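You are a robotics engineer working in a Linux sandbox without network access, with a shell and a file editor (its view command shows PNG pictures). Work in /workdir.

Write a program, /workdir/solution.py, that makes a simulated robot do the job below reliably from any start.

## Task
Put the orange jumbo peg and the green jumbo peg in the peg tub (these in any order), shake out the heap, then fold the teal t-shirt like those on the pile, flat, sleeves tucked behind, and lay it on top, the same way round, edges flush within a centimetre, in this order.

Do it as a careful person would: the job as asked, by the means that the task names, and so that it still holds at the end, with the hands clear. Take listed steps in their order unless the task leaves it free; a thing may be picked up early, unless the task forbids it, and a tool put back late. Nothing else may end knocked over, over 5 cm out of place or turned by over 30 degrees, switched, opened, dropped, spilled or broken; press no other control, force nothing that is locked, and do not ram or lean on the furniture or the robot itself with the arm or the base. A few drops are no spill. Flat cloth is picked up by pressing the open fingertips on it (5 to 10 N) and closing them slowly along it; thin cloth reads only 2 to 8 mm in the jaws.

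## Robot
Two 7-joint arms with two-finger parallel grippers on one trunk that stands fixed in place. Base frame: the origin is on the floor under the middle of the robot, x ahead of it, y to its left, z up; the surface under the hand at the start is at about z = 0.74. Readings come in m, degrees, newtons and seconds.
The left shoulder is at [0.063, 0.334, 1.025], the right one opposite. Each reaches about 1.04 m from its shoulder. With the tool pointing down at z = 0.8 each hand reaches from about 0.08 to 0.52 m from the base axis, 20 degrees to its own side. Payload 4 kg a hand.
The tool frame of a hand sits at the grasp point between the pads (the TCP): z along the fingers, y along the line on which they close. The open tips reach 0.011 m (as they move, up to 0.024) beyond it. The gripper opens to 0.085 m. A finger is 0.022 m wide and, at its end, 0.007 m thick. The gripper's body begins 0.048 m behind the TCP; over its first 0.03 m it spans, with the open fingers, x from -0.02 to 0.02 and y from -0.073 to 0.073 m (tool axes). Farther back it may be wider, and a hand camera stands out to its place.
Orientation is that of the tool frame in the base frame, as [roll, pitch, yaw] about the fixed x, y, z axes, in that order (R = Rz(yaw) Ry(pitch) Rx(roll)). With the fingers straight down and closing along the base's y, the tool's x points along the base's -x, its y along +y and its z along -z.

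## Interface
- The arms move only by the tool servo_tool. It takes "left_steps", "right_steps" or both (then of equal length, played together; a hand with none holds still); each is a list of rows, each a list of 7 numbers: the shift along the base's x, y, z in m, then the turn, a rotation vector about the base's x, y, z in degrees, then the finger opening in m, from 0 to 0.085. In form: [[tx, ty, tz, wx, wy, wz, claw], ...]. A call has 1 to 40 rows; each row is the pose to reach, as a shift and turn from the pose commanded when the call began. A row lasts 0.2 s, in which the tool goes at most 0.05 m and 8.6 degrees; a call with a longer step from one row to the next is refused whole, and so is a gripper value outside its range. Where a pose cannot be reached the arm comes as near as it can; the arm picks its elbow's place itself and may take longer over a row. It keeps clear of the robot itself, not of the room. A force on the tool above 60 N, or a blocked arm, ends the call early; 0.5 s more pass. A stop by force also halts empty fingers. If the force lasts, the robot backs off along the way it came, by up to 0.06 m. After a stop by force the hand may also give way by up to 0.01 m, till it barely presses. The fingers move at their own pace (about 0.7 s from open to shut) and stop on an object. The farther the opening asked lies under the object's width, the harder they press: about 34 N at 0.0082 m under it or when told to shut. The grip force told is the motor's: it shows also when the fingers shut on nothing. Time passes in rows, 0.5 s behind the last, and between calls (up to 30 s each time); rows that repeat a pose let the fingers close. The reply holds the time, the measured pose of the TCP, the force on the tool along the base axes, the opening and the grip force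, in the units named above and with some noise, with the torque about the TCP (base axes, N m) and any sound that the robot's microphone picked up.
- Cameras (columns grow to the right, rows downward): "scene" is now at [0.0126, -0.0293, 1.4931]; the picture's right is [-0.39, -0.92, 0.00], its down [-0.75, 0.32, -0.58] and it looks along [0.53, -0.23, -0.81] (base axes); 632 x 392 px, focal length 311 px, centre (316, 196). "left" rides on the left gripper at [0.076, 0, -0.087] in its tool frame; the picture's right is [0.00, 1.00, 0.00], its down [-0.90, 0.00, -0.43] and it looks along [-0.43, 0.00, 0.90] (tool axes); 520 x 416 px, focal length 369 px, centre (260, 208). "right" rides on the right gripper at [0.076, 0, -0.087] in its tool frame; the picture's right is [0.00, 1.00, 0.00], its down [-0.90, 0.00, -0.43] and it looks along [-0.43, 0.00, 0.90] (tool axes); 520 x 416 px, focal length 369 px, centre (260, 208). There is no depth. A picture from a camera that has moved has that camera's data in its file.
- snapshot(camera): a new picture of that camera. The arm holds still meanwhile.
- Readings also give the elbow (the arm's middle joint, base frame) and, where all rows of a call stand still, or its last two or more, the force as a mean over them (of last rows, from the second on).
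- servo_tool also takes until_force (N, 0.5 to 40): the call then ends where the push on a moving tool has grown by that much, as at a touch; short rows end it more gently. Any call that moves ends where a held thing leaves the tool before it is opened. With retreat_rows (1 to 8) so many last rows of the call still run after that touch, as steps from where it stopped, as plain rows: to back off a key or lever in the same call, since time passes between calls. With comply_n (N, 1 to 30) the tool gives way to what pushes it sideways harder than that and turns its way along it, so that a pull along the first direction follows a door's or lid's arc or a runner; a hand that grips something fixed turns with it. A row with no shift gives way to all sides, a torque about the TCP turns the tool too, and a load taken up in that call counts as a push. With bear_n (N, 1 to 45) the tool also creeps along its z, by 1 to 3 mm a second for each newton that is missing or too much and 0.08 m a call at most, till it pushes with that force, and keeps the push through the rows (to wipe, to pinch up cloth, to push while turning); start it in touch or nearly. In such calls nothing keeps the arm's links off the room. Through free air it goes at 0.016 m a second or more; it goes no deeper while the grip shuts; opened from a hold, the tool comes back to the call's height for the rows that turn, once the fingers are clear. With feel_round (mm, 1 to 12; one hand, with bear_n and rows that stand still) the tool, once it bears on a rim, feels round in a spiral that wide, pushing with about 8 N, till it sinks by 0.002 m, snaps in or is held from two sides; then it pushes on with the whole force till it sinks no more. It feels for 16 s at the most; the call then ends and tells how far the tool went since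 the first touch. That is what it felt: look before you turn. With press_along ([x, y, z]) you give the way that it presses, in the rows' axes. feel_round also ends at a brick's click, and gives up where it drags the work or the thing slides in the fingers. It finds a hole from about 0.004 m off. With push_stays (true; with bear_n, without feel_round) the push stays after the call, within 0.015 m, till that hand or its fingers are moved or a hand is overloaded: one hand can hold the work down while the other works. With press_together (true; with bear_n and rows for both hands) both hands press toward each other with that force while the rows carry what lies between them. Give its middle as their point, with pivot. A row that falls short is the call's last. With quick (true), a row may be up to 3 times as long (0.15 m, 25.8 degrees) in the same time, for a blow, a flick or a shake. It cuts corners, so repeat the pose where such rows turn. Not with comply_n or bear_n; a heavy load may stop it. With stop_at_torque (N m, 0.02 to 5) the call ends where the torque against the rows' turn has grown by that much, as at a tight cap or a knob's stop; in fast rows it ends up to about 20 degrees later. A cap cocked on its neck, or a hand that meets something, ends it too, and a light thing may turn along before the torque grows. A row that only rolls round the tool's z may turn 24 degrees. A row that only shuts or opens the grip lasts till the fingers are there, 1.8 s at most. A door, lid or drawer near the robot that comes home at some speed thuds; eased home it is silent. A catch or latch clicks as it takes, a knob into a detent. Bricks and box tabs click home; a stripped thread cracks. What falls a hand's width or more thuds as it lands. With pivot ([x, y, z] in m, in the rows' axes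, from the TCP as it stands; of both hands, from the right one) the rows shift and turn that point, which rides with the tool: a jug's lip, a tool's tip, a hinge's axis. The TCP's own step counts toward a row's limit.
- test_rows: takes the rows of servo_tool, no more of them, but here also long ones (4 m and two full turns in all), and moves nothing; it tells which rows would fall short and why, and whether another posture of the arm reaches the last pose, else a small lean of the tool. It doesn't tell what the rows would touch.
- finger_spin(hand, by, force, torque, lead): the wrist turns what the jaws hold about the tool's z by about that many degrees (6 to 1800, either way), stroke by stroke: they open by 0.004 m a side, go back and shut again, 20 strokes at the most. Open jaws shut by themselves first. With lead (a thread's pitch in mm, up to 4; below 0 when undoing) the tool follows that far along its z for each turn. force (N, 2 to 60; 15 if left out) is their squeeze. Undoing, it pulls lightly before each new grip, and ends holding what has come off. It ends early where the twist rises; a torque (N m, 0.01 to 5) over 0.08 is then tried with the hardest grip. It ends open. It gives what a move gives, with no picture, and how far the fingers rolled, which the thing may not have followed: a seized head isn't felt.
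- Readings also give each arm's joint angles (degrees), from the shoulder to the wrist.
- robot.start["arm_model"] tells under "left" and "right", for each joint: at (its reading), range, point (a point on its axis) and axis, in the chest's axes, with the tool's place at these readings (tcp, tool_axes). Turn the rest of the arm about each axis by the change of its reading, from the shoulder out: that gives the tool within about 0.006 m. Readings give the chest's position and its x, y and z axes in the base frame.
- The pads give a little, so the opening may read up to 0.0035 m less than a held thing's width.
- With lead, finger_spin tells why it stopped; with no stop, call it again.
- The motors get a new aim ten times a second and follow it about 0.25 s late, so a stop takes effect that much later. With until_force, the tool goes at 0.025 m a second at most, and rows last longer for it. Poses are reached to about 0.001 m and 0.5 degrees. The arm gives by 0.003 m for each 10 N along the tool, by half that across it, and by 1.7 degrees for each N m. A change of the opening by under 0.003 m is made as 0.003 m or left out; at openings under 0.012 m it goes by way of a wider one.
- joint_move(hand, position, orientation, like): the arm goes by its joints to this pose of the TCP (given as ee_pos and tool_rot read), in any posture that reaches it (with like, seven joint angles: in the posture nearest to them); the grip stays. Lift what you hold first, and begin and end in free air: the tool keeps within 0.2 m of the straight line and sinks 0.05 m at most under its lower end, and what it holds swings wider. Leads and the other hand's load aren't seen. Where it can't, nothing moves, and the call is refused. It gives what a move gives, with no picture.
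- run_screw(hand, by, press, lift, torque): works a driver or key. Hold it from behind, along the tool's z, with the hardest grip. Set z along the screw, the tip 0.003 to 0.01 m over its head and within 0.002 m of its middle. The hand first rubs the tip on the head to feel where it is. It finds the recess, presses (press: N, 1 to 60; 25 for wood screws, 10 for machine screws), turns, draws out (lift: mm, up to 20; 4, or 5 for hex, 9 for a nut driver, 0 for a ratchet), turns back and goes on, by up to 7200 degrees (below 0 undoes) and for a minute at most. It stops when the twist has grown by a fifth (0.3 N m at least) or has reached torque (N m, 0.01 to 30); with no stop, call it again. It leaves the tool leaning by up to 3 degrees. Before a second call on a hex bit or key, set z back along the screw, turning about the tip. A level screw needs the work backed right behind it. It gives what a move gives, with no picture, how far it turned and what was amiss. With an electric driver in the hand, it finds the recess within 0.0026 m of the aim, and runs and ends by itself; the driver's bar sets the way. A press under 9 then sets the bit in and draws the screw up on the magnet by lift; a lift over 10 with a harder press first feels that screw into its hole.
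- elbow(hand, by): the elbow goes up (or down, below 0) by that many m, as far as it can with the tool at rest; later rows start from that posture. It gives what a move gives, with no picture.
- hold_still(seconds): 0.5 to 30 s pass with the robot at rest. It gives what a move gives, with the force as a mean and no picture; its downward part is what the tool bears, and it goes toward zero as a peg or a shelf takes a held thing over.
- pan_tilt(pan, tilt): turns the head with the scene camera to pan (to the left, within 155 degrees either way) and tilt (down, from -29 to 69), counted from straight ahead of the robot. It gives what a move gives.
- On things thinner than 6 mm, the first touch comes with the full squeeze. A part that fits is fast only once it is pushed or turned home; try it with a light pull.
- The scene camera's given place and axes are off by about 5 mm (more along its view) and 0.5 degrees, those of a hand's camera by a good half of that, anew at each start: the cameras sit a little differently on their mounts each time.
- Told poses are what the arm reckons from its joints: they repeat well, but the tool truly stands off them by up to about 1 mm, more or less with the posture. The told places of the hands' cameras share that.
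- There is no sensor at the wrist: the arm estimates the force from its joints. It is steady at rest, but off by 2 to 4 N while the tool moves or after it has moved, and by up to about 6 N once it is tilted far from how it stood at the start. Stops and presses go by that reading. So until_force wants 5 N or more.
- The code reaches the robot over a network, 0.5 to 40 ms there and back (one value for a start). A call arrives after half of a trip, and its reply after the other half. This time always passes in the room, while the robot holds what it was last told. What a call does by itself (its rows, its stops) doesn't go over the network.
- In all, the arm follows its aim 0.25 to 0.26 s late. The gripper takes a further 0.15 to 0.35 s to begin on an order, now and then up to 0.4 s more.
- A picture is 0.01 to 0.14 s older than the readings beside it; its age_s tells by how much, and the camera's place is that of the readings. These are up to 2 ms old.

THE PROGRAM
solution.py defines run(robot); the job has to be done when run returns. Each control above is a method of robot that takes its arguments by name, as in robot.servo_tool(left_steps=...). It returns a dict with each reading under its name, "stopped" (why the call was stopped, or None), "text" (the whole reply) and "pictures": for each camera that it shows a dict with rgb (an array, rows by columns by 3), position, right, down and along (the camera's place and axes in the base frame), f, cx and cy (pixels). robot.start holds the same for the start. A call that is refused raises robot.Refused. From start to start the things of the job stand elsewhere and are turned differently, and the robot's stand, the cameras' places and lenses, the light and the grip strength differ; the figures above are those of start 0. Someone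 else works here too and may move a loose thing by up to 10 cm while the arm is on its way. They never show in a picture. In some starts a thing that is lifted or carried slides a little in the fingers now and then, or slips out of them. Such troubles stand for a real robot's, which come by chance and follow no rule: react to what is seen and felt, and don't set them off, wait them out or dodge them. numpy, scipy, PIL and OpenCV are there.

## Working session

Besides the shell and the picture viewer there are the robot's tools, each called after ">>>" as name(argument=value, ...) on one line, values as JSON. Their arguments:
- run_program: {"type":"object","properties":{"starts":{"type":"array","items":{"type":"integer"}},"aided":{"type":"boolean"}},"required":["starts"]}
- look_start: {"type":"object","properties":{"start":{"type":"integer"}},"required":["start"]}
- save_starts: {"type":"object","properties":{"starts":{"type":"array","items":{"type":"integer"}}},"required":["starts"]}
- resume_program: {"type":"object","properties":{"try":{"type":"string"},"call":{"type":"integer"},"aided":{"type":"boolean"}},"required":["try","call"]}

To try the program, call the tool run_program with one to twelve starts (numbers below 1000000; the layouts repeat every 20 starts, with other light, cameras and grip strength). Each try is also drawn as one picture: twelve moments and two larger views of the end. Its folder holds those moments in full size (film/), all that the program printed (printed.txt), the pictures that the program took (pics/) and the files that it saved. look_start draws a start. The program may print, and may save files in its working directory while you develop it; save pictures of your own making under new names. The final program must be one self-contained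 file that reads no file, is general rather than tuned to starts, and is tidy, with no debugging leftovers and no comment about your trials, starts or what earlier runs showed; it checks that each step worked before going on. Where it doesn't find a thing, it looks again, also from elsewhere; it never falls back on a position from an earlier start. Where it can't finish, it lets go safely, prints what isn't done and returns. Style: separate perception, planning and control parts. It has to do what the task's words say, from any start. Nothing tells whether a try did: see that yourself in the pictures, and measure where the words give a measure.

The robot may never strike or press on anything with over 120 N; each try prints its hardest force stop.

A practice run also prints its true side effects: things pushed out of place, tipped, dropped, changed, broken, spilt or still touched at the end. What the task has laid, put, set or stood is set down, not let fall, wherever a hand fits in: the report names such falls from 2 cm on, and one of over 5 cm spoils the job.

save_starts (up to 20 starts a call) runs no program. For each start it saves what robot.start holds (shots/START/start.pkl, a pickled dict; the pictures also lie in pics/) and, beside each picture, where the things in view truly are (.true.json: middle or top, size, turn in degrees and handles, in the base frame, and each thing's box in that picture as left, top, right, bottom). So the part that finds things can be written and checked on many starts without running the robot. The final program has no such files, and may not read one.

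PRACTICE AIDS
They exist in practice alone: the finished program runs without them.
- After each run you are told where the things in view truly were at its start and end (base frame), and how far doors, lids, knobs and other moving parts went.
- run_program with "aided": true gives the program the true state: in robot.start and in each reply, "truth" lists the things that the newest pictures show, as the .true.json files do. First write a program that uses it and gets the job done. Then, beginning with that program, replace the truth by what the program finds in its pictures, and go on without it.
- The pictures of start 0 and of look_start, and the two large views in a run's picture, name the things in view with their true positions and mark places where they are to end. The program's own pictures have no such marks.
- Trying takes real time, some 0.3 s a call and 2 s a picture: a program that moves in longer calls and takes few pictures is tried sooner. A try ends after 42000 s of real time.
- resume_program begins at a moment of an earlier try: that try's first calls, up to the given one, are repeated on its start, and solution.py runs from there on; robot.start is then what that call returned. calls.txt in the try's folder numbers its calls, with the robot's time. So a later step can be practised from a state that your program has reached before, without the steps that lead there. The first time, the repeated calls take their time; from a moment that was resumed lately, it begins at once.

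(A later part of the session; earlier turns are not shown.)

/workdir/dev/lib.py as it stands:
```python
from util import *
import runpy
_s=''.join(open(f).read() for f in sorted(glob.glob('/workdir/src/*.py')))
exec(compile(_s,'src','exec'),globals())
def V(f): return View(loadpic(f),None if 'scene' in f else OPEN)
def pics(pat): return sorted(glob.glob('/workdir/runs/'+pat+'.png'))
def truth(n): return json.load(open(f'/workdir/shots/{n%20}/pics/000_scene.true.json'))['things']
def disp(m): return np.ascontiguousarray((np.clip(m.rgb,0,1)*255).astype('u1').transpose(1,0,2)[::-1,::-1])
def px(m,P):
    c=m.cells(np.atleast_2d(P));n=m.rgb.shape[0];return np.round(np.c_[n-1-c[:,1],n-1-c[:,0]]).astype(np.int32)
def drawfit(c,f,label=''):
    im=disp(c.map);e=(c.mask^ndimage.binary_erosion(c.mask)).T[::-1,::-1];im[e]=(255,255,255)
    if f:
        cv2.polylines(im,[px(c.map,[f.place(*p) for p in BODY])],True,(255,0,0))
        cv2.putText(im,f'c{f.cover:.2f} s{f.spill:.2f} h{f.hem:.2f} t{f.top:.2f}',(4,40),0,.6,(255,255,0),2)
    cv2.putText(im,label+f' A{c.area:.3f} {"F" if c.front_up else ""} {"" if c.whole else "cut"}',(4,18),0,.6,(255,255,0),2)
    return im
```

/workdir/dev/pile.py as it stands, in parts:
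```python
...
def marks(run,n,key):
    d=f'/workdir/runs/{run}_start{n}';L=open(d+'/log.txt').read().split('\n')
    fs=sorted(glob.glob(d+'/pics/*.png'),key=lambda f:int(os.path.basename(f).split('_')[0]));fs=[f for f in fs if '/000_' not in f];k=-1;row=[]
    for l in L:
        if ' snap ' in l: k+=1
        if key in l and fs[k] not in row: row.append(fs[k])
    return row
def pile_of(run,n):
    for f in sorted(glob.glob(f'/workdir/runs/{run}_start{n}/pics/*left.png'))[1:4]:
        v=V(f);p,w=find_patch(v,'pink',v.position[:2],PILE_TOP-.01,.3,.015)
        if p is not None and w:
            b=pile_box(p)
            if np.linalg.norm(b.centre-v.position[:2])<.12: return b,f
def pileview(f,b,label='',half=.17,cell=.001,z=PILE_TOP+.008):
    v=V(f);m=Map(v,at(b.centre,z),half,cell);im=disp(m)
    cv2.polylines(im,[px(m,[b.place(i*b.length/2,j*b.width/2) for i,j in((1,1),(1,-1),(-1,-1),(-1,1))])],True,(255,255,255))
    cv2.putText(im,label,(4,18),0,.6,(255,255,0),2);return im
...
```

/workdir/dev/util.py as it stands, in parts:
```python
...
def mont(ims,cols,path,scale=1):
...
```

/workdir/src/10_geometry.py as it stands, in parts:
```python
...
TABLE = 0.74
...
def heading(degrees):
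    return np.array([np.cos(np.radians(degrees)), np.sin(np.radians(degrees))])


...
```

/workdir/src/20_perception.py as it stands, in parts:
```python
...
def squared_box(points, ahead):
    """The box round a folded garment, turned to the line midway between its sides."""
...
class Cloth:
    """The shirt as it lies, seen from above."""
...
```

View /workdir/view/a.png

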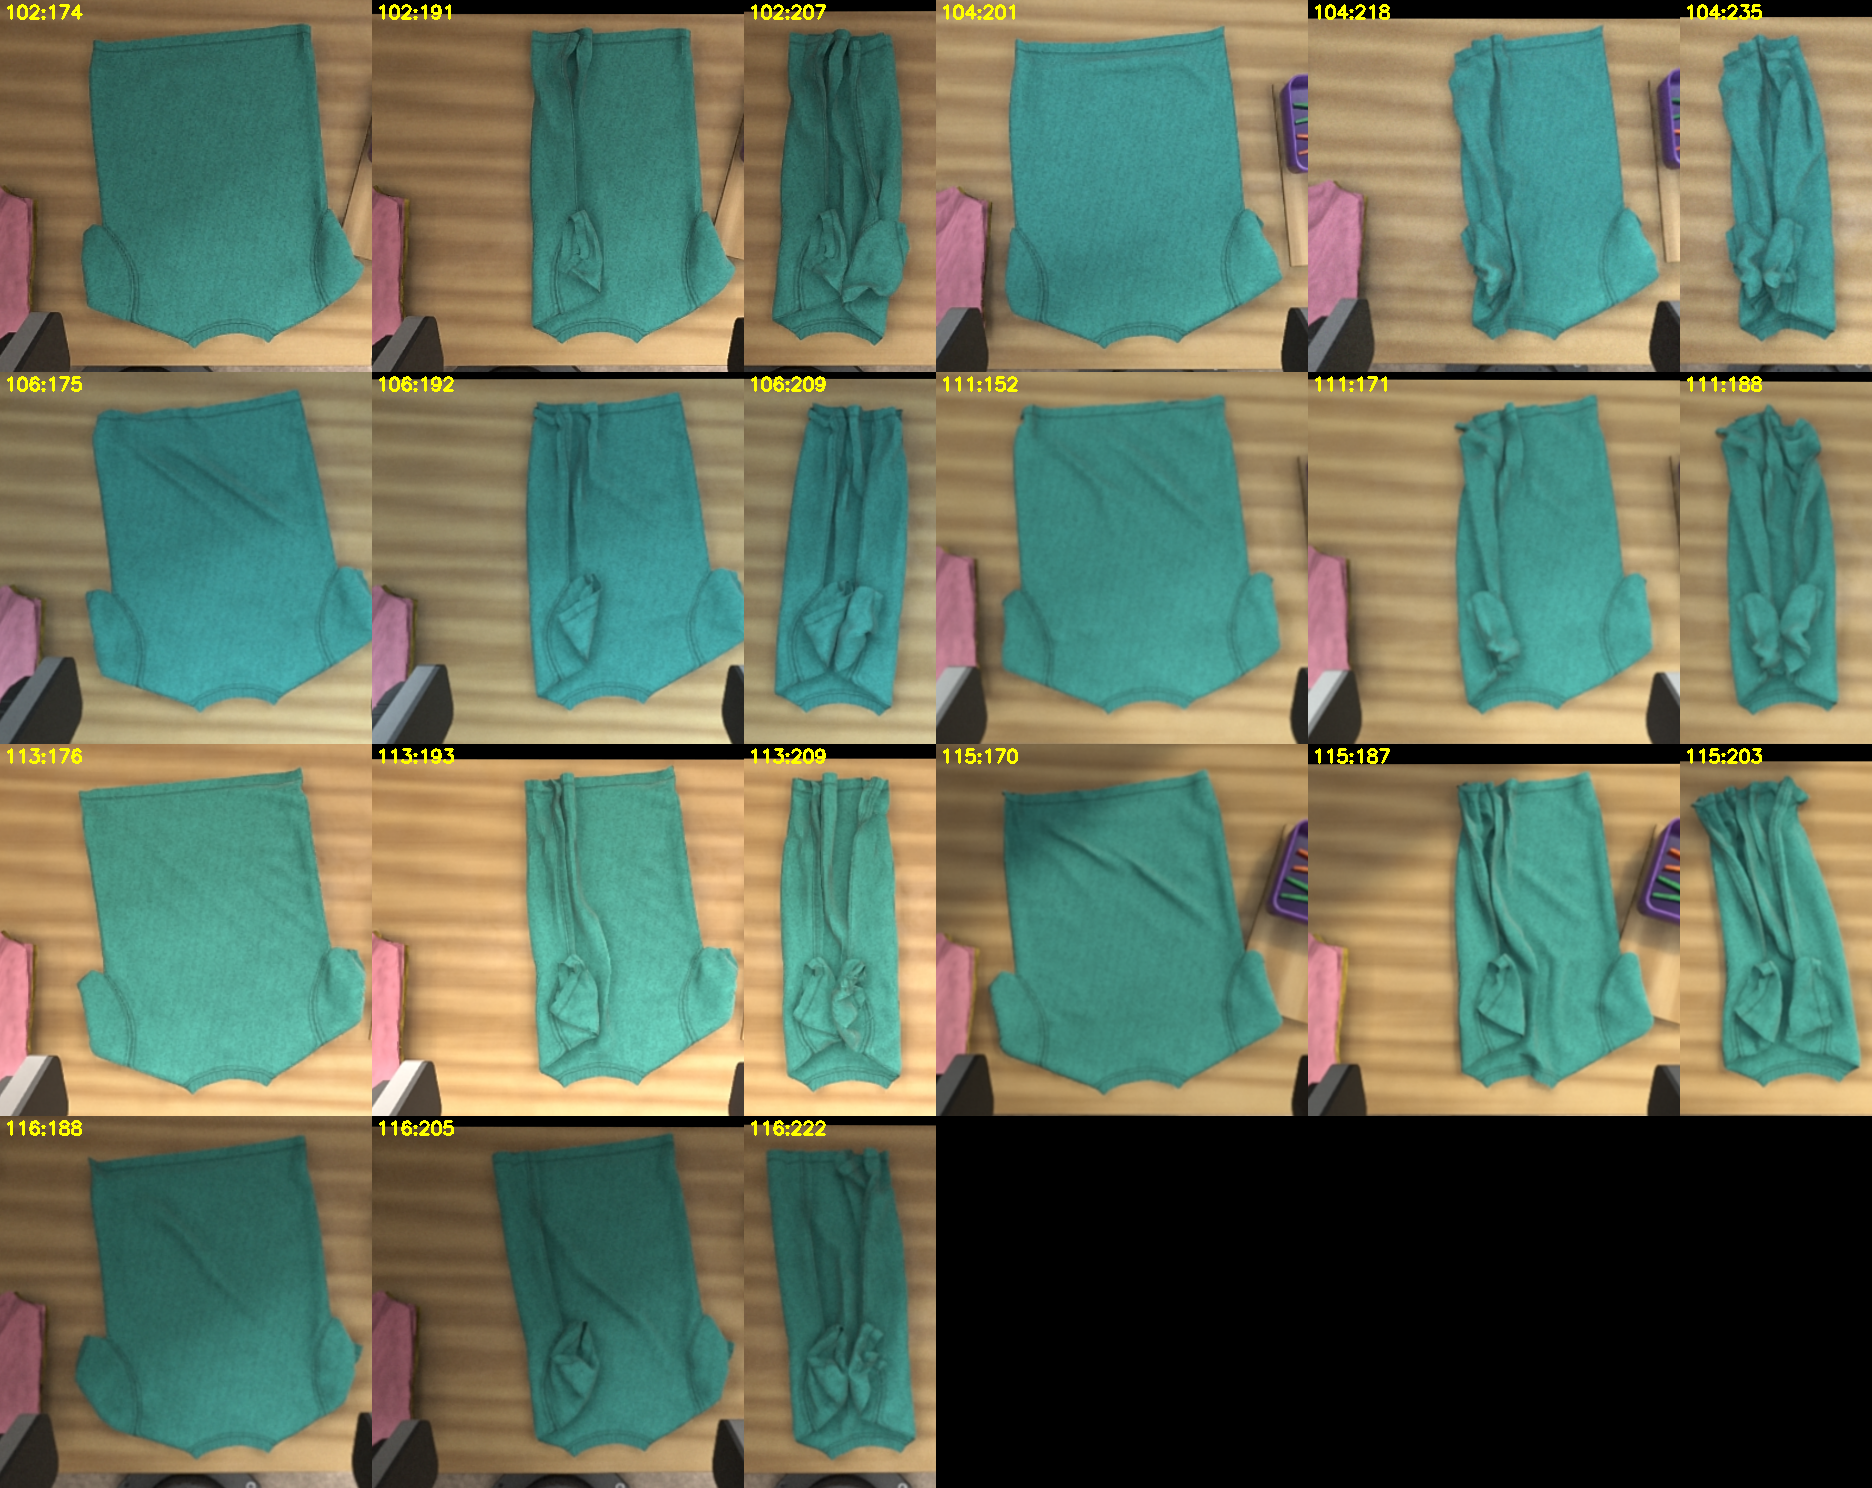

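```bash
cd /workdir/dev; cat > packs.py <<'E'
import sys
from pile import *
ims=[];run=sys.argv[1]
for n in sys.argv[2].split(','):
    b,f0=pile_of(run,n)
    for f in marks(run,n,'PACKET'):
        v=V(f);c=Cloth(v,v.position[:2],TABLE+.012,.25);ims.append(pileview(f,squared_box(c.points,heading(0)),n+' packet '+os.path.basename(f)[:3],z=TABLE+.012,half=.15))
    for f in marks(run,n,'OVERHANG')[:int(sys.argv[3])]: ims.append(pileview(f,b,n+':'+os.path.basename(f)[:3],half=.15))
mont(ims,int(sys.argv[4]),'/workdir/view/a.png',1)
E
python3 packs.py 019 104,106,111,113,115,116 1 4; cd ..; for n in 116 106; do awk '/> FIT/{buf=""} {buf=buf"\n"$0} /STRIP \[/{print buf;exit}' runs/019_start$n/log.txt | grep -A2 -E "> track|bear_n" | grep -v -e '^--' -e joint | cut -c1-150; done; for n in 101 102 108; do tail -22 runs/019_start$n/log.txt | grep -B3 -A2 bear_n | cut -c1-140; done
```

```text
  > track (1.16, {'l': [5, 0, 0, 0, 0, 0, 0, 0], 'r': [15, 30, 30, 30, 45, 45, 45, 45]}) 
  > track (1.07, {'r': [15, 15, 15, 30, 45, 45, 45, 30], 'l': [10, 15, 15, 15, 15, 15, 30, 30]}) 
      r [ 0.359 -0.46   1.1  ] F [0.5, -1.0, -0.2] gap 0.0851 0.1 q [-26  -9   1 106  -3  68  12]
#158 servo 14 {'bear_n': 7.0, 'press_along': [0, 0, -1]} t=433.4 real=2611 
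      l [0.748 0.06  0.767] F [-0.3, 3.5, 7.5] gap 0.0026 10.7 q [ 24  70   2  39   4  63 -32]
      r [0.493 0.076 0.769] F [-0.1, 0.3, 6.9] gap 0.0026 14.3 q [ 50  49   3  89  15  31 -54]
  > track (0.88, {'l': [20, 30, 30, 30, 30, 30, 30, 15], 'r': [15, 15, 15, 15, 15, 15, 15, 15]}) 
  > track (0.93, {'r': [0, 15, 15, 15, 15, 15, 15, 15], 'l': [35, 45, 45, 45, 45, 45, 45, 45]}) 
      r [ 0.359 -0.46   1.1  ] F [-0.8, -0.9, -0.3] gap 0.0851 0.0 q [-24  -9   2 106  -3  68  12]
#174 servo 14 {'bear_n': 7.55, 'press_along': [0, 0, -1]} t=472.7 real=2796 
      l [ 0.524 -0.264  0.768] F [-1.2, -1.5, 6.9] gap 0.0038 31.8 q [ 57  65   2  53  13  46 -40]
      r [ 0.784 -0.192  0.768] F [-0.8, -3.0, 7.6] gap 0.0032 9.5 q [10 64 -1 54  3 47 -6]
  > track (0.95, {'l': [10, 0, 0, 0, 0, 0, 0, 15], 'r': [5, 15, 30, 30, 45, 45, 45, 30]}) 
  > track (1.22, {'r': [10, 15, 30, 45, 45, 45, 45, 30], 'l': [10, 15, 15, 30, 30, 30, 30, 30]}) 
      r [ 0.36  -0.46   1.099] F [1.3, 0.2, -0.9] gap 0.0851 0.1 q [-26  -9   1 106  -3  68  12]
#149 servo 14 {'bear_n': 7.0, 'press_along': [0, 0, -1]} t=391.1 real=2211 
      l [ 0.482 -0.049  0.767] F [-1.9, 0.5, 7.6] gap 0.003 36.8 q [ 47  49   2  88  10  37 -61]
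      r [ 0.714 -0.049  0.767] F [-0.3, 3.1, 6.0] gap 0.0042 8.2 q [ 24  68   0  42   2  65 -18]
  > track (0.73, {'l': [25, 30, 30, 30, 45, 45, 30, 30], 'r': [10, 0, 15, 15, 30, 30, 15, 15]}) 
  > track (1.23, {'r': [0, 15, 15, 30, 45, 45, 30, 15], 'l': [45, 45, 45, 60, 60, 60, 45, 45]}) 
      r [ 0.36  -0.461  1.1  ] F [1.0, 0.0, -2.0] gap 0.0847 0.1 q [-25  -9   2 106  -3  68  12]
#165 servo 14 {'bear_n': 7.0, 'press_along': [0, 0, -1]} t=429.4 real=2385 
      l [ 0.475 -0.389  0.769] F [-2.3, -3.5, 6.8] gap 0.0057 27.6 q [ 64  75   2  32  12  51 -31]
      r [ 0.743 -0.313  0.767] F [-0.4, -3.6, 7.1] gap 0.0027 13.3 q [ 0 59  0 63 -1 47  7]
#174 servo 13 {'bear_n': 7.0, 'press_along': [0, 0, -1]} t=463.8 real=2673 
      l [ 0.372 -0.05   0.769] F [-3.5, -0.2, 6.8] gap 0.0 0.2 q [ 35  41 -10 114 -36  12  78]
      r [ 0.384 -0.198  0.769] F [-3.3, 0.8, 7.5] gap 0.0032 14.8 q [ -6  39  -8 128 -52  25 -35]
#176 servo 13 {'bear_n': 7.65, 'press_along': [0, 0, -1]} t=461.0 real=2506 
      l [ 0.424 -0.108  0.769] F [-3.0, -0.3, 8.6] gap 0.0 0.0 q [ 39  47  -4  96 -29  26  74]
      r [ 0.418 -0.257  0.766] F [-6.3, 0.4, 9.5] gap 0.0029 11.7 q [-14  40  -6 123 -47  29 -38]
#178 servo 13 {'bear_n': 7.85, 'press_along': [0, 0, -1]} t=483.4 real=2792 STOP stopped in row 7 (right hand): the held thing left the tool
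      l [0.353 0.049 0.766] F [-1.3, 0.1, 1.0] gap 0.0326 0.1 q [ 17  39 -19 127 -50   6 106]
      r [ 0.36  -0.102  0.766] F [1.0, 0.9, 1.7] gap 0.0333 0.0 q [  4  40 -18 130 -69  13 -37]
```

View /workdir/view/a.png

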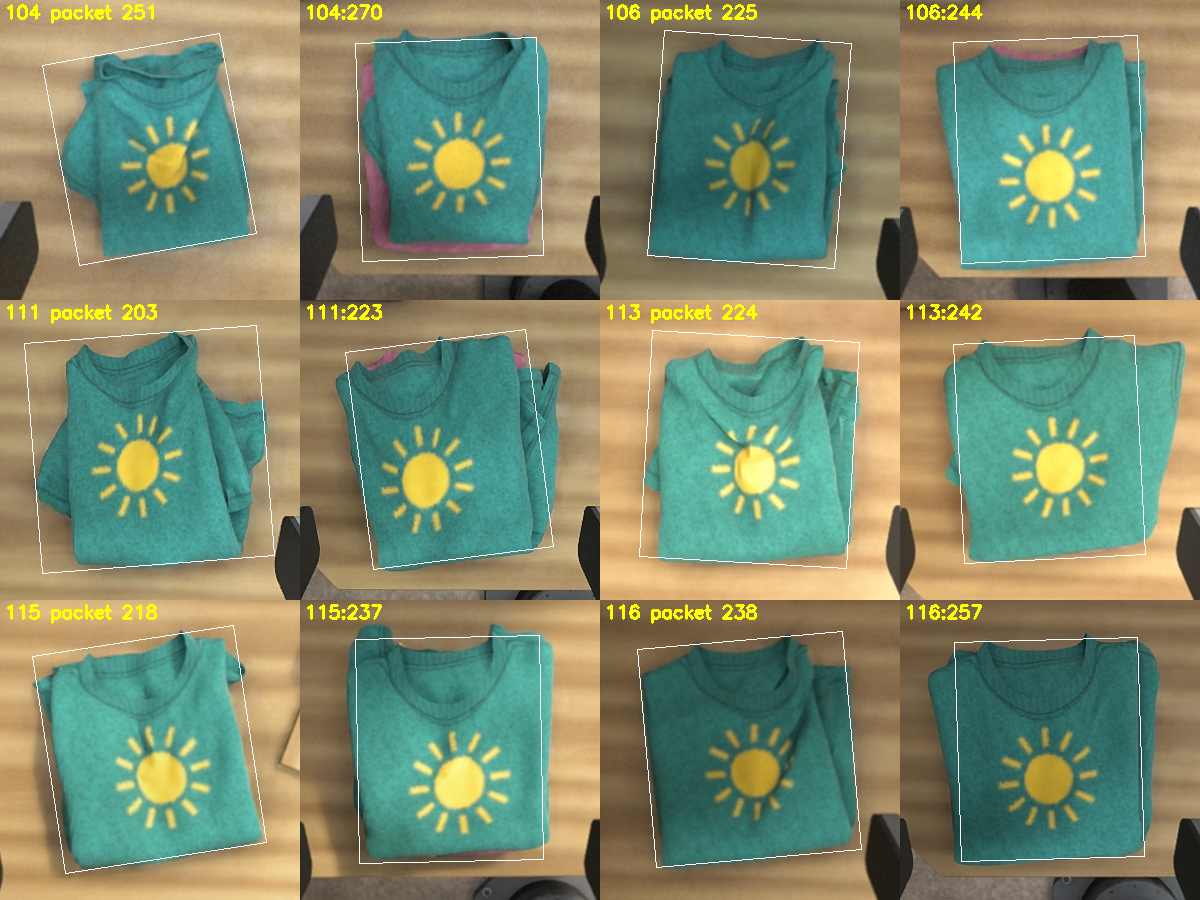

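```bash
cd /workdir && wc -l src/*.py old/src018/*.py dev/x.py && cat src/10_geometry.py && cat src/30_planning.py
```

```text
   173 src/10_geometry.py
   373 src/20_perception.py
   303 src/30_planning.py
   206 src/40_control.py
   337 src/50_job.py
   173 old/src018/10_geometry.py
   384 old/src018/20_perception.py
   305 old/src018/30_planning.py
   196 old/src018/40_control.py
   329 old/src018/50_job.py
    53 dev/x.py
  2832 total
import cv2
import numpy as np
from scipy import ndimage, optimize
from scipy.spatial import distance
from scipy.spatial.transform import Rotation

HANDS = ("left", "right")
SIDE = {"left": 1, "right": -1}
OTHER = {"left": "right", "right": "left"}
UP = np.array([0.0, 0.0, 1.0])
OPEN = 0.085
TABLE = 0.74
TUB_RIM = TABLE + 0.05
PILE_TOP = TABLE + 0.042
PEG_THICKNESS = 0.012
HAND_BALLS = np.array([[0, 0, -0.25, 0.047], [0, 0, -0.19, 0.047], [0, 0, -0.13, 0.042],
                       [0, 0.03, -0.07, 0.03], [0, -0.03, -0.07, 0.03], [0, 0, -0.02, 0.02],
                       [0.07, 0.03, -0.1, 0.025], [0.07, -0.03, -0.1, 0.025], [-0.06, 0, -0.11, 0.022]])
BALLS = np.r_[[0.055] * 4, [0.05] * 4, HAND_BALLS[:, 3]]
FINGER_BALL = 13
CAMERA_PLACE, CAMERA_PITCH = np.array([0.076, 0.0, -0.087]), 64.5


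class Trouble(Exception):
    """A step did not work out."""


# ---------------------------------------------------------------- geometry

def unit(v):
    v = np.asarray(v, float)
    return v / max(np.linalg.norm(v), 1e-12)


def heading(degrees):
    return np.array([np.cos(np.radians(degrees)), np.sin(np.radians(degrees))])


def bearing(v):
    return float(np.degrees(np.arctan2(v[1], v[0])))


def wrap(degrees, period=360.0):
    return (degrees + period / 2) % period - period / 2


def left_of(v):
    return np.array([-v[1], v[0]])


def at(xy, z):
    return np.array([xy[0], xy[1], z], float)


def turn2(degrees):
    c, s = heading(degrees)
    return np.array([[c, -s], [s, c]])


def tip_reach(gap):
    """How far the fingertips stand out beyond the tool point."""
    return 0.024 - 0.013 * (gap / OPEN) ** 2.3


def tool(azimuth, pitch=90.0, roll=0.0):
    """Fingers pointing toward an azimuth and pitched down; at roll 0 the camera is on top and the jaws are level."""
    level = Rotation.from_matrix([[0, 0, 1], [0, -1, 0], [1, 0, 0]])
    return (Rotation.from_euler("ZY", [azimuth, pitch], degrees=True) * level
            * Rotation.from_euler("z", roll, degrees=True))


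class Pose:
    """Where a hand is to be: tool place, tool turn and finger opening."""

    def __init__(self, p, rot, gap):
        self.p, self.rot, self.gap = np.array(p, float), rot, float(gap)

    def but(self, p=None, rot=None, gap=None, shift=(0.0, 0.0, 0.0)):
        return Pose((self.p if p is None else np.asarray(p)) + shift, self.rot if rot is None else rot,
                    self.gap if gap is None else gap)

    def toward(self, other, share):
        turn = (other.rot * self.rot.inv()).as_rotvec()
        return Pose(self.p + share * (other.p - self.p), Rotation.from_rotvec(share * turn) * self.rot,
                    self.gap + share * (other.gap - self.gap))

    def angle_to(self, other):
        return float(np.degrees((other.rot * self.rot.inv()).magnitude()))

    @property
    def ahead(self):
        return self.rot.apply(UP)

    @property
    def tip(self):
        return self.p + tip_reach(self.gap) * self.ahead

    @property
    def jaws(self):
        return bearing(self.rot.apply([0, 1, 0]))

    def opened(self, gap):
        """The pose with another opening and the fingertips in the same place."""
        return Pose(self.tip - tip_reach(gap) * self.ahead, self.rot, gap)


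class Kinematics:
    """One arm's joints, from the model that the robot tells at the start."""

    def __init__(self, start, hand):
        model = start["arm_model"][hand]
        axes, chest = np.array(start["chest axes"]).T, np.array(start["chest position"])
        self.side = SIDE[hand]
        self.zero = np.radians(model["at"])
        self.limits = np.radians(model["range"])
        self.points = np.array(model["point"]) @ axes.T + chest
        self.axes = np.array([unit(axes @ a) for a in model["axis"]])
        self.cross = [np.cross(np.eye(3), a) for a in self.axes]
        self.tcp = axes @ model["tcp"] + chest
        self.tool_axes = axes @ np.array(model["tool_axes"]).T
        self.shoulder = self.points[0, :2]

    def forward(self, q):
        """Tool place, tool axes, and each joint's point and axis."""
        turn, shift, points, axes = np.eye(3), np.zeros(3), [], []
        for point, axis, k, angle in zip(self.points, self.axes, self.cross, q - self.zero):
            points.append(turn @ point + shift)
            axes.append(turn @ axis)
            step = np.eye(3) + np.sin(angle) * k + (1 - np.cos(angle)) * k @ k
            shift = shift + turn @ (point - step @ point)
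            turn = turn @ step
        return turn @ self.tcp + shift, turn @ self.tool_axes, np.array(points), np.array(axes)

    def azimuth(self, p):
        return bearing(np.asarray(p)[:2] - self.shoulder)

    def posture(self, p, rot):
        """Elbow-up joint angles for a tool pose, or None where there are none."""
        axes = rot.as_matrix()
        shoulder = at(self.shoulder, self.points[1, 2])
        wrist = np.asarray(p) - axes[:, 2] * np.linalg.norm(self.tcp - self.points[5])
        upper = np.linalg.norm(self.points[3] - self.points[1])
        fore = np.linalg.norm(self.points[5] - self.points[3])
        span = np.linalg.norm(wrist - shoulder)
        if not upper - fore < span < upper + fore:
            return None
        q = np.zeros(7)
        q[0] = -self.side * np.radians(self.azimuth(wrist))
        q[1] = (np.arccos((wrist - shoulder)[2] / span)
                - np.arccos((upper ** 2 + span ** 2 - fore ** 2) / (2 * upper * span)))
        q[3] = np.pi - np.arccos((upper ** 2 + fore ** 2 - span ** 2) / (2 * upper * fore))
        _, straight, _, joint_axes = self.forward(q)
        rest = Rotation.from_matrix(axes @ straight.T)
        basis = np.stack([np.cross(joint_axes[5], straight[:, 2]), joint_axes[5], straight[:, 2]], 1)
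        local = basis.T @ rest.as_matrix() @ basis
        q[4] = self.side * np.arctan2(local[1, 2], local[0, 2])
        q[5] = np.arccos(np.clip(local[2, 2], -1, 1))
        q[6] = self.side * np.arctan2(local[2, 1], -local[2, 0])
        return q if np.all((q > self.limits[:, 0]) & (q < self.limits[:, 1])) else None

    def ease(self, q):
        """Degrees that a posture keeps from joint ends and from singular postures."""
        ends = np.minimum(q - self.limits[:, 0], self.limits[:, 1] - q)
        return float(np.degrees(min(ends.min(), abs(q[1]) + 0.12, abs(q[5]), q[3] / 2)))

    def body(self, q):
        """Middles of the balls that stand for the arm and its hand; their radii are BALLS."""
        tcp, axes, points, _ = self.forward(q)
        links = [points[a] + share * (points[b] - points[a])
                 for a, b in ((1, 3), (3, 5)) for share in (0.25, 0.5, 0.75, 1.0)]
        return np.vstack([links, tcp + HAND_BALLS[:, :3] @ axes.T])


# ---------------------------------------------------------------- planning

class Bench:
    """The free strip of the table between the pile and the tub, and what stands round it."""

    def __init__(self, pile, tub):
        self.pile, self.tub = pile, tub

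    @property
    def near(self):
        return self.pile.centre[0] - self.pile.length / 2

    @property
    def middle(self):
        return (self.pile.centre[1] - self.pile.width / 2 + self.tub.centre[1] + self.tub.width / 2) / 2

    @property
    def width(self):
        return 2 * (self.pile.centre[1] - self.pile.width / 2 - self.middle)

    def place(self, ahead, aside=0.0):
        """A place by its way from the pile's near edge and to the left of the strip's middle."""
        return np.array([self.near + ahead, self.middle + aside])

    def obstacles(self, points):
        """How far points lie outside the pile, the tub and the unknown ground behind the pile, each with its top."""
        behind = np.max(self.pile.centre + [0.15, 0.02] - points, -1)
        return ((self.pile.distance(points), PILE_TOP), (self.tub.distance(points), TUB_RIM), (behind, TABLE + 0.12))

    def free(self, points, margin):
        """Which points lie on the bare table with a margin round them."""
        return (points[..., 0] > self.near - 0.03) & np.all([away > margin for away, _ in self.obstacles(points)], 0)

    def room(self, points):
        """How far points in the air are from the table and what stands on it."""
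        heights = points[..., 2]
        return np.min([heights - TABLE] + [np.maximum(away, heights - top)
                                           for away, top in self.obstacles(points[..., :2])], 0)


class Stop:
    """A place for the fingertips, with the bearing that the jaws close along.

    With level set, both fingertips stay equally high. favour is the way that the fingers should best point.
    """

    def __init__(self, tip, jaws, level=False, favour=-UP, gap=0.0):
        self.tip, self.jaws, self.level, self.favour, self.gap = np.array(tip, float), jaws, level, unit(favour), gap

    def poses(self):
        for azimuth in (self.jaws + 90, self.jaws - 90):
            upright = tool(azimuth)
            if self.level:
                leans = [(lean, azimuth) for lean in range(-55, 56, 5)]
            else:
                leans = [(0, 0)] + [(lean, azimuth + k) for lean in (15, 30, 45, 60, 75) for k in range(0, 360, 45)]
            for lean, toward in leans:
                rot = Rotation.from_rotvec(np.radians(lean) * at(-left_of(heading(toward)), 0.0)) * upright
                yield Pose(self.tip - tip_reach(self.gap) * rot.apply(UP), rot, self.gap)


class Swing(Stop):
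    """A stop at which the hand keeps its stance to the cloth's edge, and may only swing about that edge.

    The stance is the fingers' lean across the jaws, and the jaws' twist from square to the edge.
    """

    def __init__(self, tip, edge, stance, best, swings):
        lean, jaws = stance[0], edge - 90 + stance[1]
        self.leaning = Rotation.from_rotvec(np.radians(lean) * at(heading(jaws), 0.0))
        self.swings = [Rotation.from_rotvec(-np.radians(swing) * at(heading(edge), 0.0)) for swing in (best, *swings)]
        super().__init__(tip, jaws, favour=(self.swings[0] * self.leaning).apply(-UP))

    def poses(self):
        for azimuth in (self.jaws + 90, self.jaws - 90):
            for swing in self.swings:
                rot = swing * self.leaning * tool(azimuth)
                yield Pose(self.tip - tip_reach(0.0) * rot.apply(UP), rot, 0.0)


class Here(Stop):
    """The stop at which a hand already is."""

    def __init__(self, pose):
        super().__init__(pose.tip, pose.jaws, favour=pose.ahead)
        self.pose = pose

    def poses(self):
        yield self.pose


class Planner:
    """Chooses how the hands lean, so that the arms keep at ease and clear of each other and of the bench."""

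    def __init__(self, kinematics):
        self.kinematics, self.bench = kinematics, None

    def options(self, hand, stop, other_body=None):
        """The poses that reach a stop, with their postures, bodies and costs."""
        arm, found = self.kinematics[hand], []
        for pose in stop.poses():
            q = arm.posture(pose.p, pose.rot)
            if q is None:
                continue
            body = arm.body(q)
            room = self.bench.room(body) if self.bench else body[:, 2] - TABLE
            cost = (0.02 * np.degrees(np.arccos(np.clip(pose.ahead @ stop.favour, -1, 1)))
                    + 0.002 * abs(np.degrees(q[6])) + 0.2 * max(0.0, 15 - arm.ease(q))
                    + 200 * max(0.0, 0.008 - np.delete(room - BALLS, FINGER_BALL).min()))
            if other_body is not None:
                cost += self.crowding(body[None], other_body[None])[0, 0]
            found.append((pose, q, body, cost))
        return found

    @staticmethod
    def crowding(left, right):
        """The cost of each pair of bodies for being too near each other."""
        apart = distance.cdist(left.reshape(-1, 3), right.reshape(-1, 3)).reshape(len(left), len(BALLS), len(right), -1)
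        room = (apart - BALLS[:, None, None] - BALLS).min((1, 3))
        return 60 * np.maximum(0.0, 0.04 - room) + 300 * np.maximum(0.0, 0.01 - room)

    def easiest_jaws(self, hand, point, wanted, care, other_body=None):
        """The bearing of the jaws for a pinch at a point: the wanted one, unless another is easier by care a degree."""
        def cost(twist):
            options = self.options(hand, Stop(at(point, TABLE + 0.005), wanted + twist, True), other_body)
            return min([o[3] for o in options], default=np.inf) + care * abs(twist)
        return wanted + min((0, -15, 15, -30, 30, -45, 45, -65, 65, 90), key=cost)

    def track(self, stops, other_body=None):
        """The cheapest poses through stops, each a dict of hand: stop, as a like list with their mean cost."""
        hands = list(stops[0])
        total, trail, before = None, [], None
        for stop in stops:
            options = [self.options(hand, stop[hand], other_body) for hand in hands]
            if not all(options):
                return None, np.inf
            costs = [np.array([o[3] for o in each]) for each in options]
            here = costs[0]
            if len(hands) == 2:
                here = costs[0][:, None] + costs[1] + self.crowding(*(np.array([o[2] for o in each]) for each in options))
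            picks = []
            if before:
                for axis, (old, new) in enumerate(zip(before, options)):
                    joints = [np.degrees([o[1][4:] for o in each]) for each in (old, new)]
                    turns = [np.array([o[0].rot.as_quat() for o in each]) for each in (old, new)]
                    angle = np.degrees(2 * np.arccos(np.clip(np.abs(turns[0] @ turns[1].T), 0, 1)))
                    jump = np.abs(joints[0][:, None] - joints[1]).max(2)
                    ways = np.moveaxis(total, axis, -1)[..., None] + (angle / 40) ** 2 + 100 * (jump > 110)
                    picks.append(np.moveaxis(ways.argmin(-2), -1, axis))
                    total = np.moveaxis(ways.min(-2), -1, axis)
                here = here + total
            total, before = here, options
            trail.append((options, picks))
        index = list(np.unravel_index(total.argmin(), total.shape))
        track = []
        for options, picks in reversed(trail):
            track.append({hand: each[k][0] for hand, each, k in zip(hands, options, index)})
            for axis in reversed(range(len(picks))):
                index[axis] = picks[axis][tuple(index)]
        return track[::-1], float(total.min()) / len(stops)

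    def best_track(self, choices, other_body=None, good=1.5):
        """The track of the first list of stops that is good, or else of the cheapest."""
        best = (None, 8.0)
        for stops in choices:
            best = min(best, self.track(stops, other_body), key=lambda plan: plan[1])
            if best[1] < good:
                break
        if best[0] is None:
            raise Trouble("the arms can't get there")
        return best[0]

    def lookout(self, hand, centre, height, other_body=None):
        """A pose that puts a hand's camera as straight above a place as the arm can."""
        arm = self.kinematics[hand]
        for tilt in range(0, 50, 7):
            for azimuth in (0.0, arm.azimuth(centre) / 2, arm.azimuth(centre)):
                rot = tool(azimuth, CAMERA_PITCH - tilt)
                camera = at(centre - height * np.tan(np.radians(tilt)) * heading(azimuth), TABLE + height)
                pose = Pose(camera - rot.apply(CAMERA_PLACE), rot, OPEN)
                q = arm.posture(pose.p, pose.rot)
                if q is not None and arm.ease(q) > 6 and (
                        other_body is None or self.crowding(arm.body(q)[None], other_body[None])[0, 0] == 0):
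                    return pose
        raise Trouble("no place to look from")


def tub_stops(tub, spot):
    """Over a spot in the tub, given along its length, and down to its floor; a peg comes to lie across the tub."""
    return [Stop(at(tub.place(spot, 0.0), z), bearing(tub.ahead), True) for z in (TUB_RIM + 0.025, TABLE + 0.01)]


def heap_grip(cloth, bench):
    """A pinch point a little inside the heap's farthest tip that is on the bare table or else on the pile."""
    points = cloth.map.points(cloth.depth > 0.015)
    for allowed, floor in ((bench.free(points, 0.05), TABLE), (bench.pile.distance(points) < -0.025, PILE_TOP),
                           (bench.free(points, 0.015), TABLE)):
        if allowed.any():
            return points[allowed][np.linalg.norm(points[allowed] - points.mean(0), axis=1).argmax()], floor
    raise Trouble("no part of the shirt lies where it can be pinched")


def free_grip(cloth, bench, wanted):
    """The pinch point on the cloth that is nearest to a wanted one and leaves room for the fingers."""
    points = cloth.map.points(cloth.depth > 0.009)
    points = points[bench.free(points, 0.04)]
    apart = np.linalg.norm(points - wanted, axis=1)
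    if not np.any(apart < 0.1):
        raise Trouble("there is no room to pinch the shirt there")
    return points[apart.argmin()] if apart.min() > 0.003 else wanted


def hem_sides(fit, front_up):
    """For each hand the side of the hem that it takes, and whether the shirt will then hang back on to the robot."""
    left = -1 if front_up else 1
    if abs(wrap(bearing(left * left_of(fit.down)) - 90)) < 115:
        return {"left": left, "right": -left}, True
    return {"left": -left, "right": left}, False


def trail_stops(bench, hand, grip, jaws):
    """One hand lifts the shirt clear of the table, then draws it toward its own side so that the far tip trails."""
    way, centre = SIDE[hand] * heading(70), bench.place(0.21)
    path = [(-0.13, 0.58), (-0.15, 0.52), (-0.08, 0.42), (0.05, 0.30), (0.19, 0.21), (0.33, 0.15)]
    stops = [Stop(at((grip + centre - 0.13 * way) / 2, TABLE + 0.28), jaws)]
    return stops + [Stop(at(centre + along * way, TABLE + height), jaws) for along, height in path]


class Pair:
    """Where two hands hold the shirt: the middle between them, the bearing from right to left, and the spacing."""

    def __init__(self, tips, jaws):
        self.centre, line = (tips["left"] + tips["right"])[:2] / 2, (tips["left"] - tips["right"])[:2]
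        self.bearing, self.span = bearing(line), float(np.linalg.norm(line))
        self.height = (tips["left"][2] + tips["right"][2]) / 2 - TABLE
        self.twist = {hand: jaws[hand] - self.bearing for hand in HANDS}

    def stops(self, centre, z, facing=90.0, span=None, **how):
        half = (self.span if span is None else span) / 2 * heading(facing)
        return {hand: Stop(at(centre + SIDE[hand] * half, z), facing + self.twist[hand], **how) for hand in HANDS}

    def carry(self, centre, facing, low, high, least=1):
        """Stops that take the pair to another place and bearing, rising from one height to another."""
        turn = wrap(facing - self.bearing)
        count = max(least, int(np.ceil(abs(turn) / 30)))
        return [self.stops(self.centre + share * (centre - self.centre), TABLE + low + share * (high - low),
                           self.bearing + share * turn) for share in np.arange(1, count + 1) / count]


def lay_stops(pair, end, way, facing, drop):
    """The hanging shirt touches down and is drawn out flat along a bearing till the hands are at the end; they leave."""
    travel, lean = drop + 0.06, at(0.4 * heading(way), -1.0)
    path = [(0.88, 0.91), (0.5, 0.52), (0.11, 0.11), (0.0, 0.0)]
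    stops = pair.carry(end - travel * heading(way), facing, pair.height, pair.height - 0.03)
    stops += [pair.stops(end - back * travel * heading(way), TABLE + 0.016 + up * drop, facing, favour=lean)
              for back, up in path]
    return stops + [pair.stops(end + ahead * heading(way), TABLE + up, facing, favour=lean)
                    for ahead, up in ((0.025, 0.035), (0.0, 0.16))]


def side_fold_stops(fit, grip, jaws, crease):
    """A pinch at the shirt's side rolls over to its mirror place behind a crease, and wipes the edge flat as it leaves."""
    across, along = fit.local(grip)
    radius, inward = abs(across - crease), -np.sign(crease) * left_of(fit.down)
    path = [(-radius, 0.005, 40)]
    path += [(-radius * np.cos(a), 0.014 + 0.7 * radius * np.sin(a), swing)
             for a, swing in zip(np.radians([45, 90, 135, 165, 180]), (20, -5, -30, -45, -50))]
    path += [(radius + 0.03, 0.02, -50), (radius + 0.05, 0.11, -30)]
    return [Stop(at(fit.place(crease, along) + by * inward, TABLE + up), jaws, True,
                 at(np.tan(np.radians(swing)) * inward, -1.0)) for by, up, swing in path]


STANCES = [{"left": (-left, 0), "right": (right, twist)} for left, right, twist in
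           ((20, 25, 0), (30, 30, 0), (45, 36, 0), (25, 45, -20), (25, 50, -35))]


def swing_stops(box, floor, half_span, stances, path):
    """Stops for both hands astride a box's middle line, from rows of (along it, height, best swing, other swings)."""
    return [{hand: Swing(at(box.place(along, SIDE[hand] * half_span), floor + up), bearing(box.left), stances[hand], *swings)
             for hand in HANDS} for along, up, *swings in path]


def half_fold_stops(strip, length, stances):
    """The shoulders draw the strip into easy reach and go over onto the hem; the fingers wipe the collar flat."""
    start, free = 0.036 - strip.length / 2, range(-30, 31, 10)
    nearer = max(0.02, strip.place(strip.length / 2, 0.0)[0] - 0.675)
    crease, radius = length + 0.01 - strip.length / 2 - nearer, length - 0.041
    path = [(start, 0.005, 0, ()), (start - nearer, 0.025, 0, free)]
    path += [(crease - radius * np.cos(a), 0.02 + 0.92 * radius * np.sin(a), swing, free)
             for a, swing in zip(np.radians([25, 55, 90, 125, 155]), (0, 0, -15, -30, -38))]
    path += [(crease + radius + ahead, up, swing, free)
             for ahead, up, swing in ((0.0, 0.028, -38), (0.052, 0.03, -38), (0.057, 0.13, -15))]
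    return swing_stops(strip, TABLE, 0.067, stances, path)


def stack_stops(packet, floor, pile, stances):
    """The folded shirt is lifted by its fold, hung over the pile's far edge and drawn onto the pile."""
    grip, free = 0.032 - packet.length / 2, (-15, 15, 30)
    lift = [(grip, 0.005, 0, ())] + [(grip + ahead, up, 0, free) for ahead, up in ((0.03, 0.1), (0.09, 0.2), (0.11, 0.28))]
    lay = [(along, up, 0, free) for along, up in ((0.115, 0.235), (0.115, 0.17), (0.06, 0.15), (-0.01, 0.09))]
    lay += [(grip + ahead, up, 0, free) for ahead, up in ((0.02, 0.04), (0.0, 0.014), (-0.035, 0.02), (-0.04, 0.12))]
    return swing_stops(packet, floor, 0.062, stances, lift) + swing_stops(pile, PILE_TOP, 0.062, stances, lay)
```

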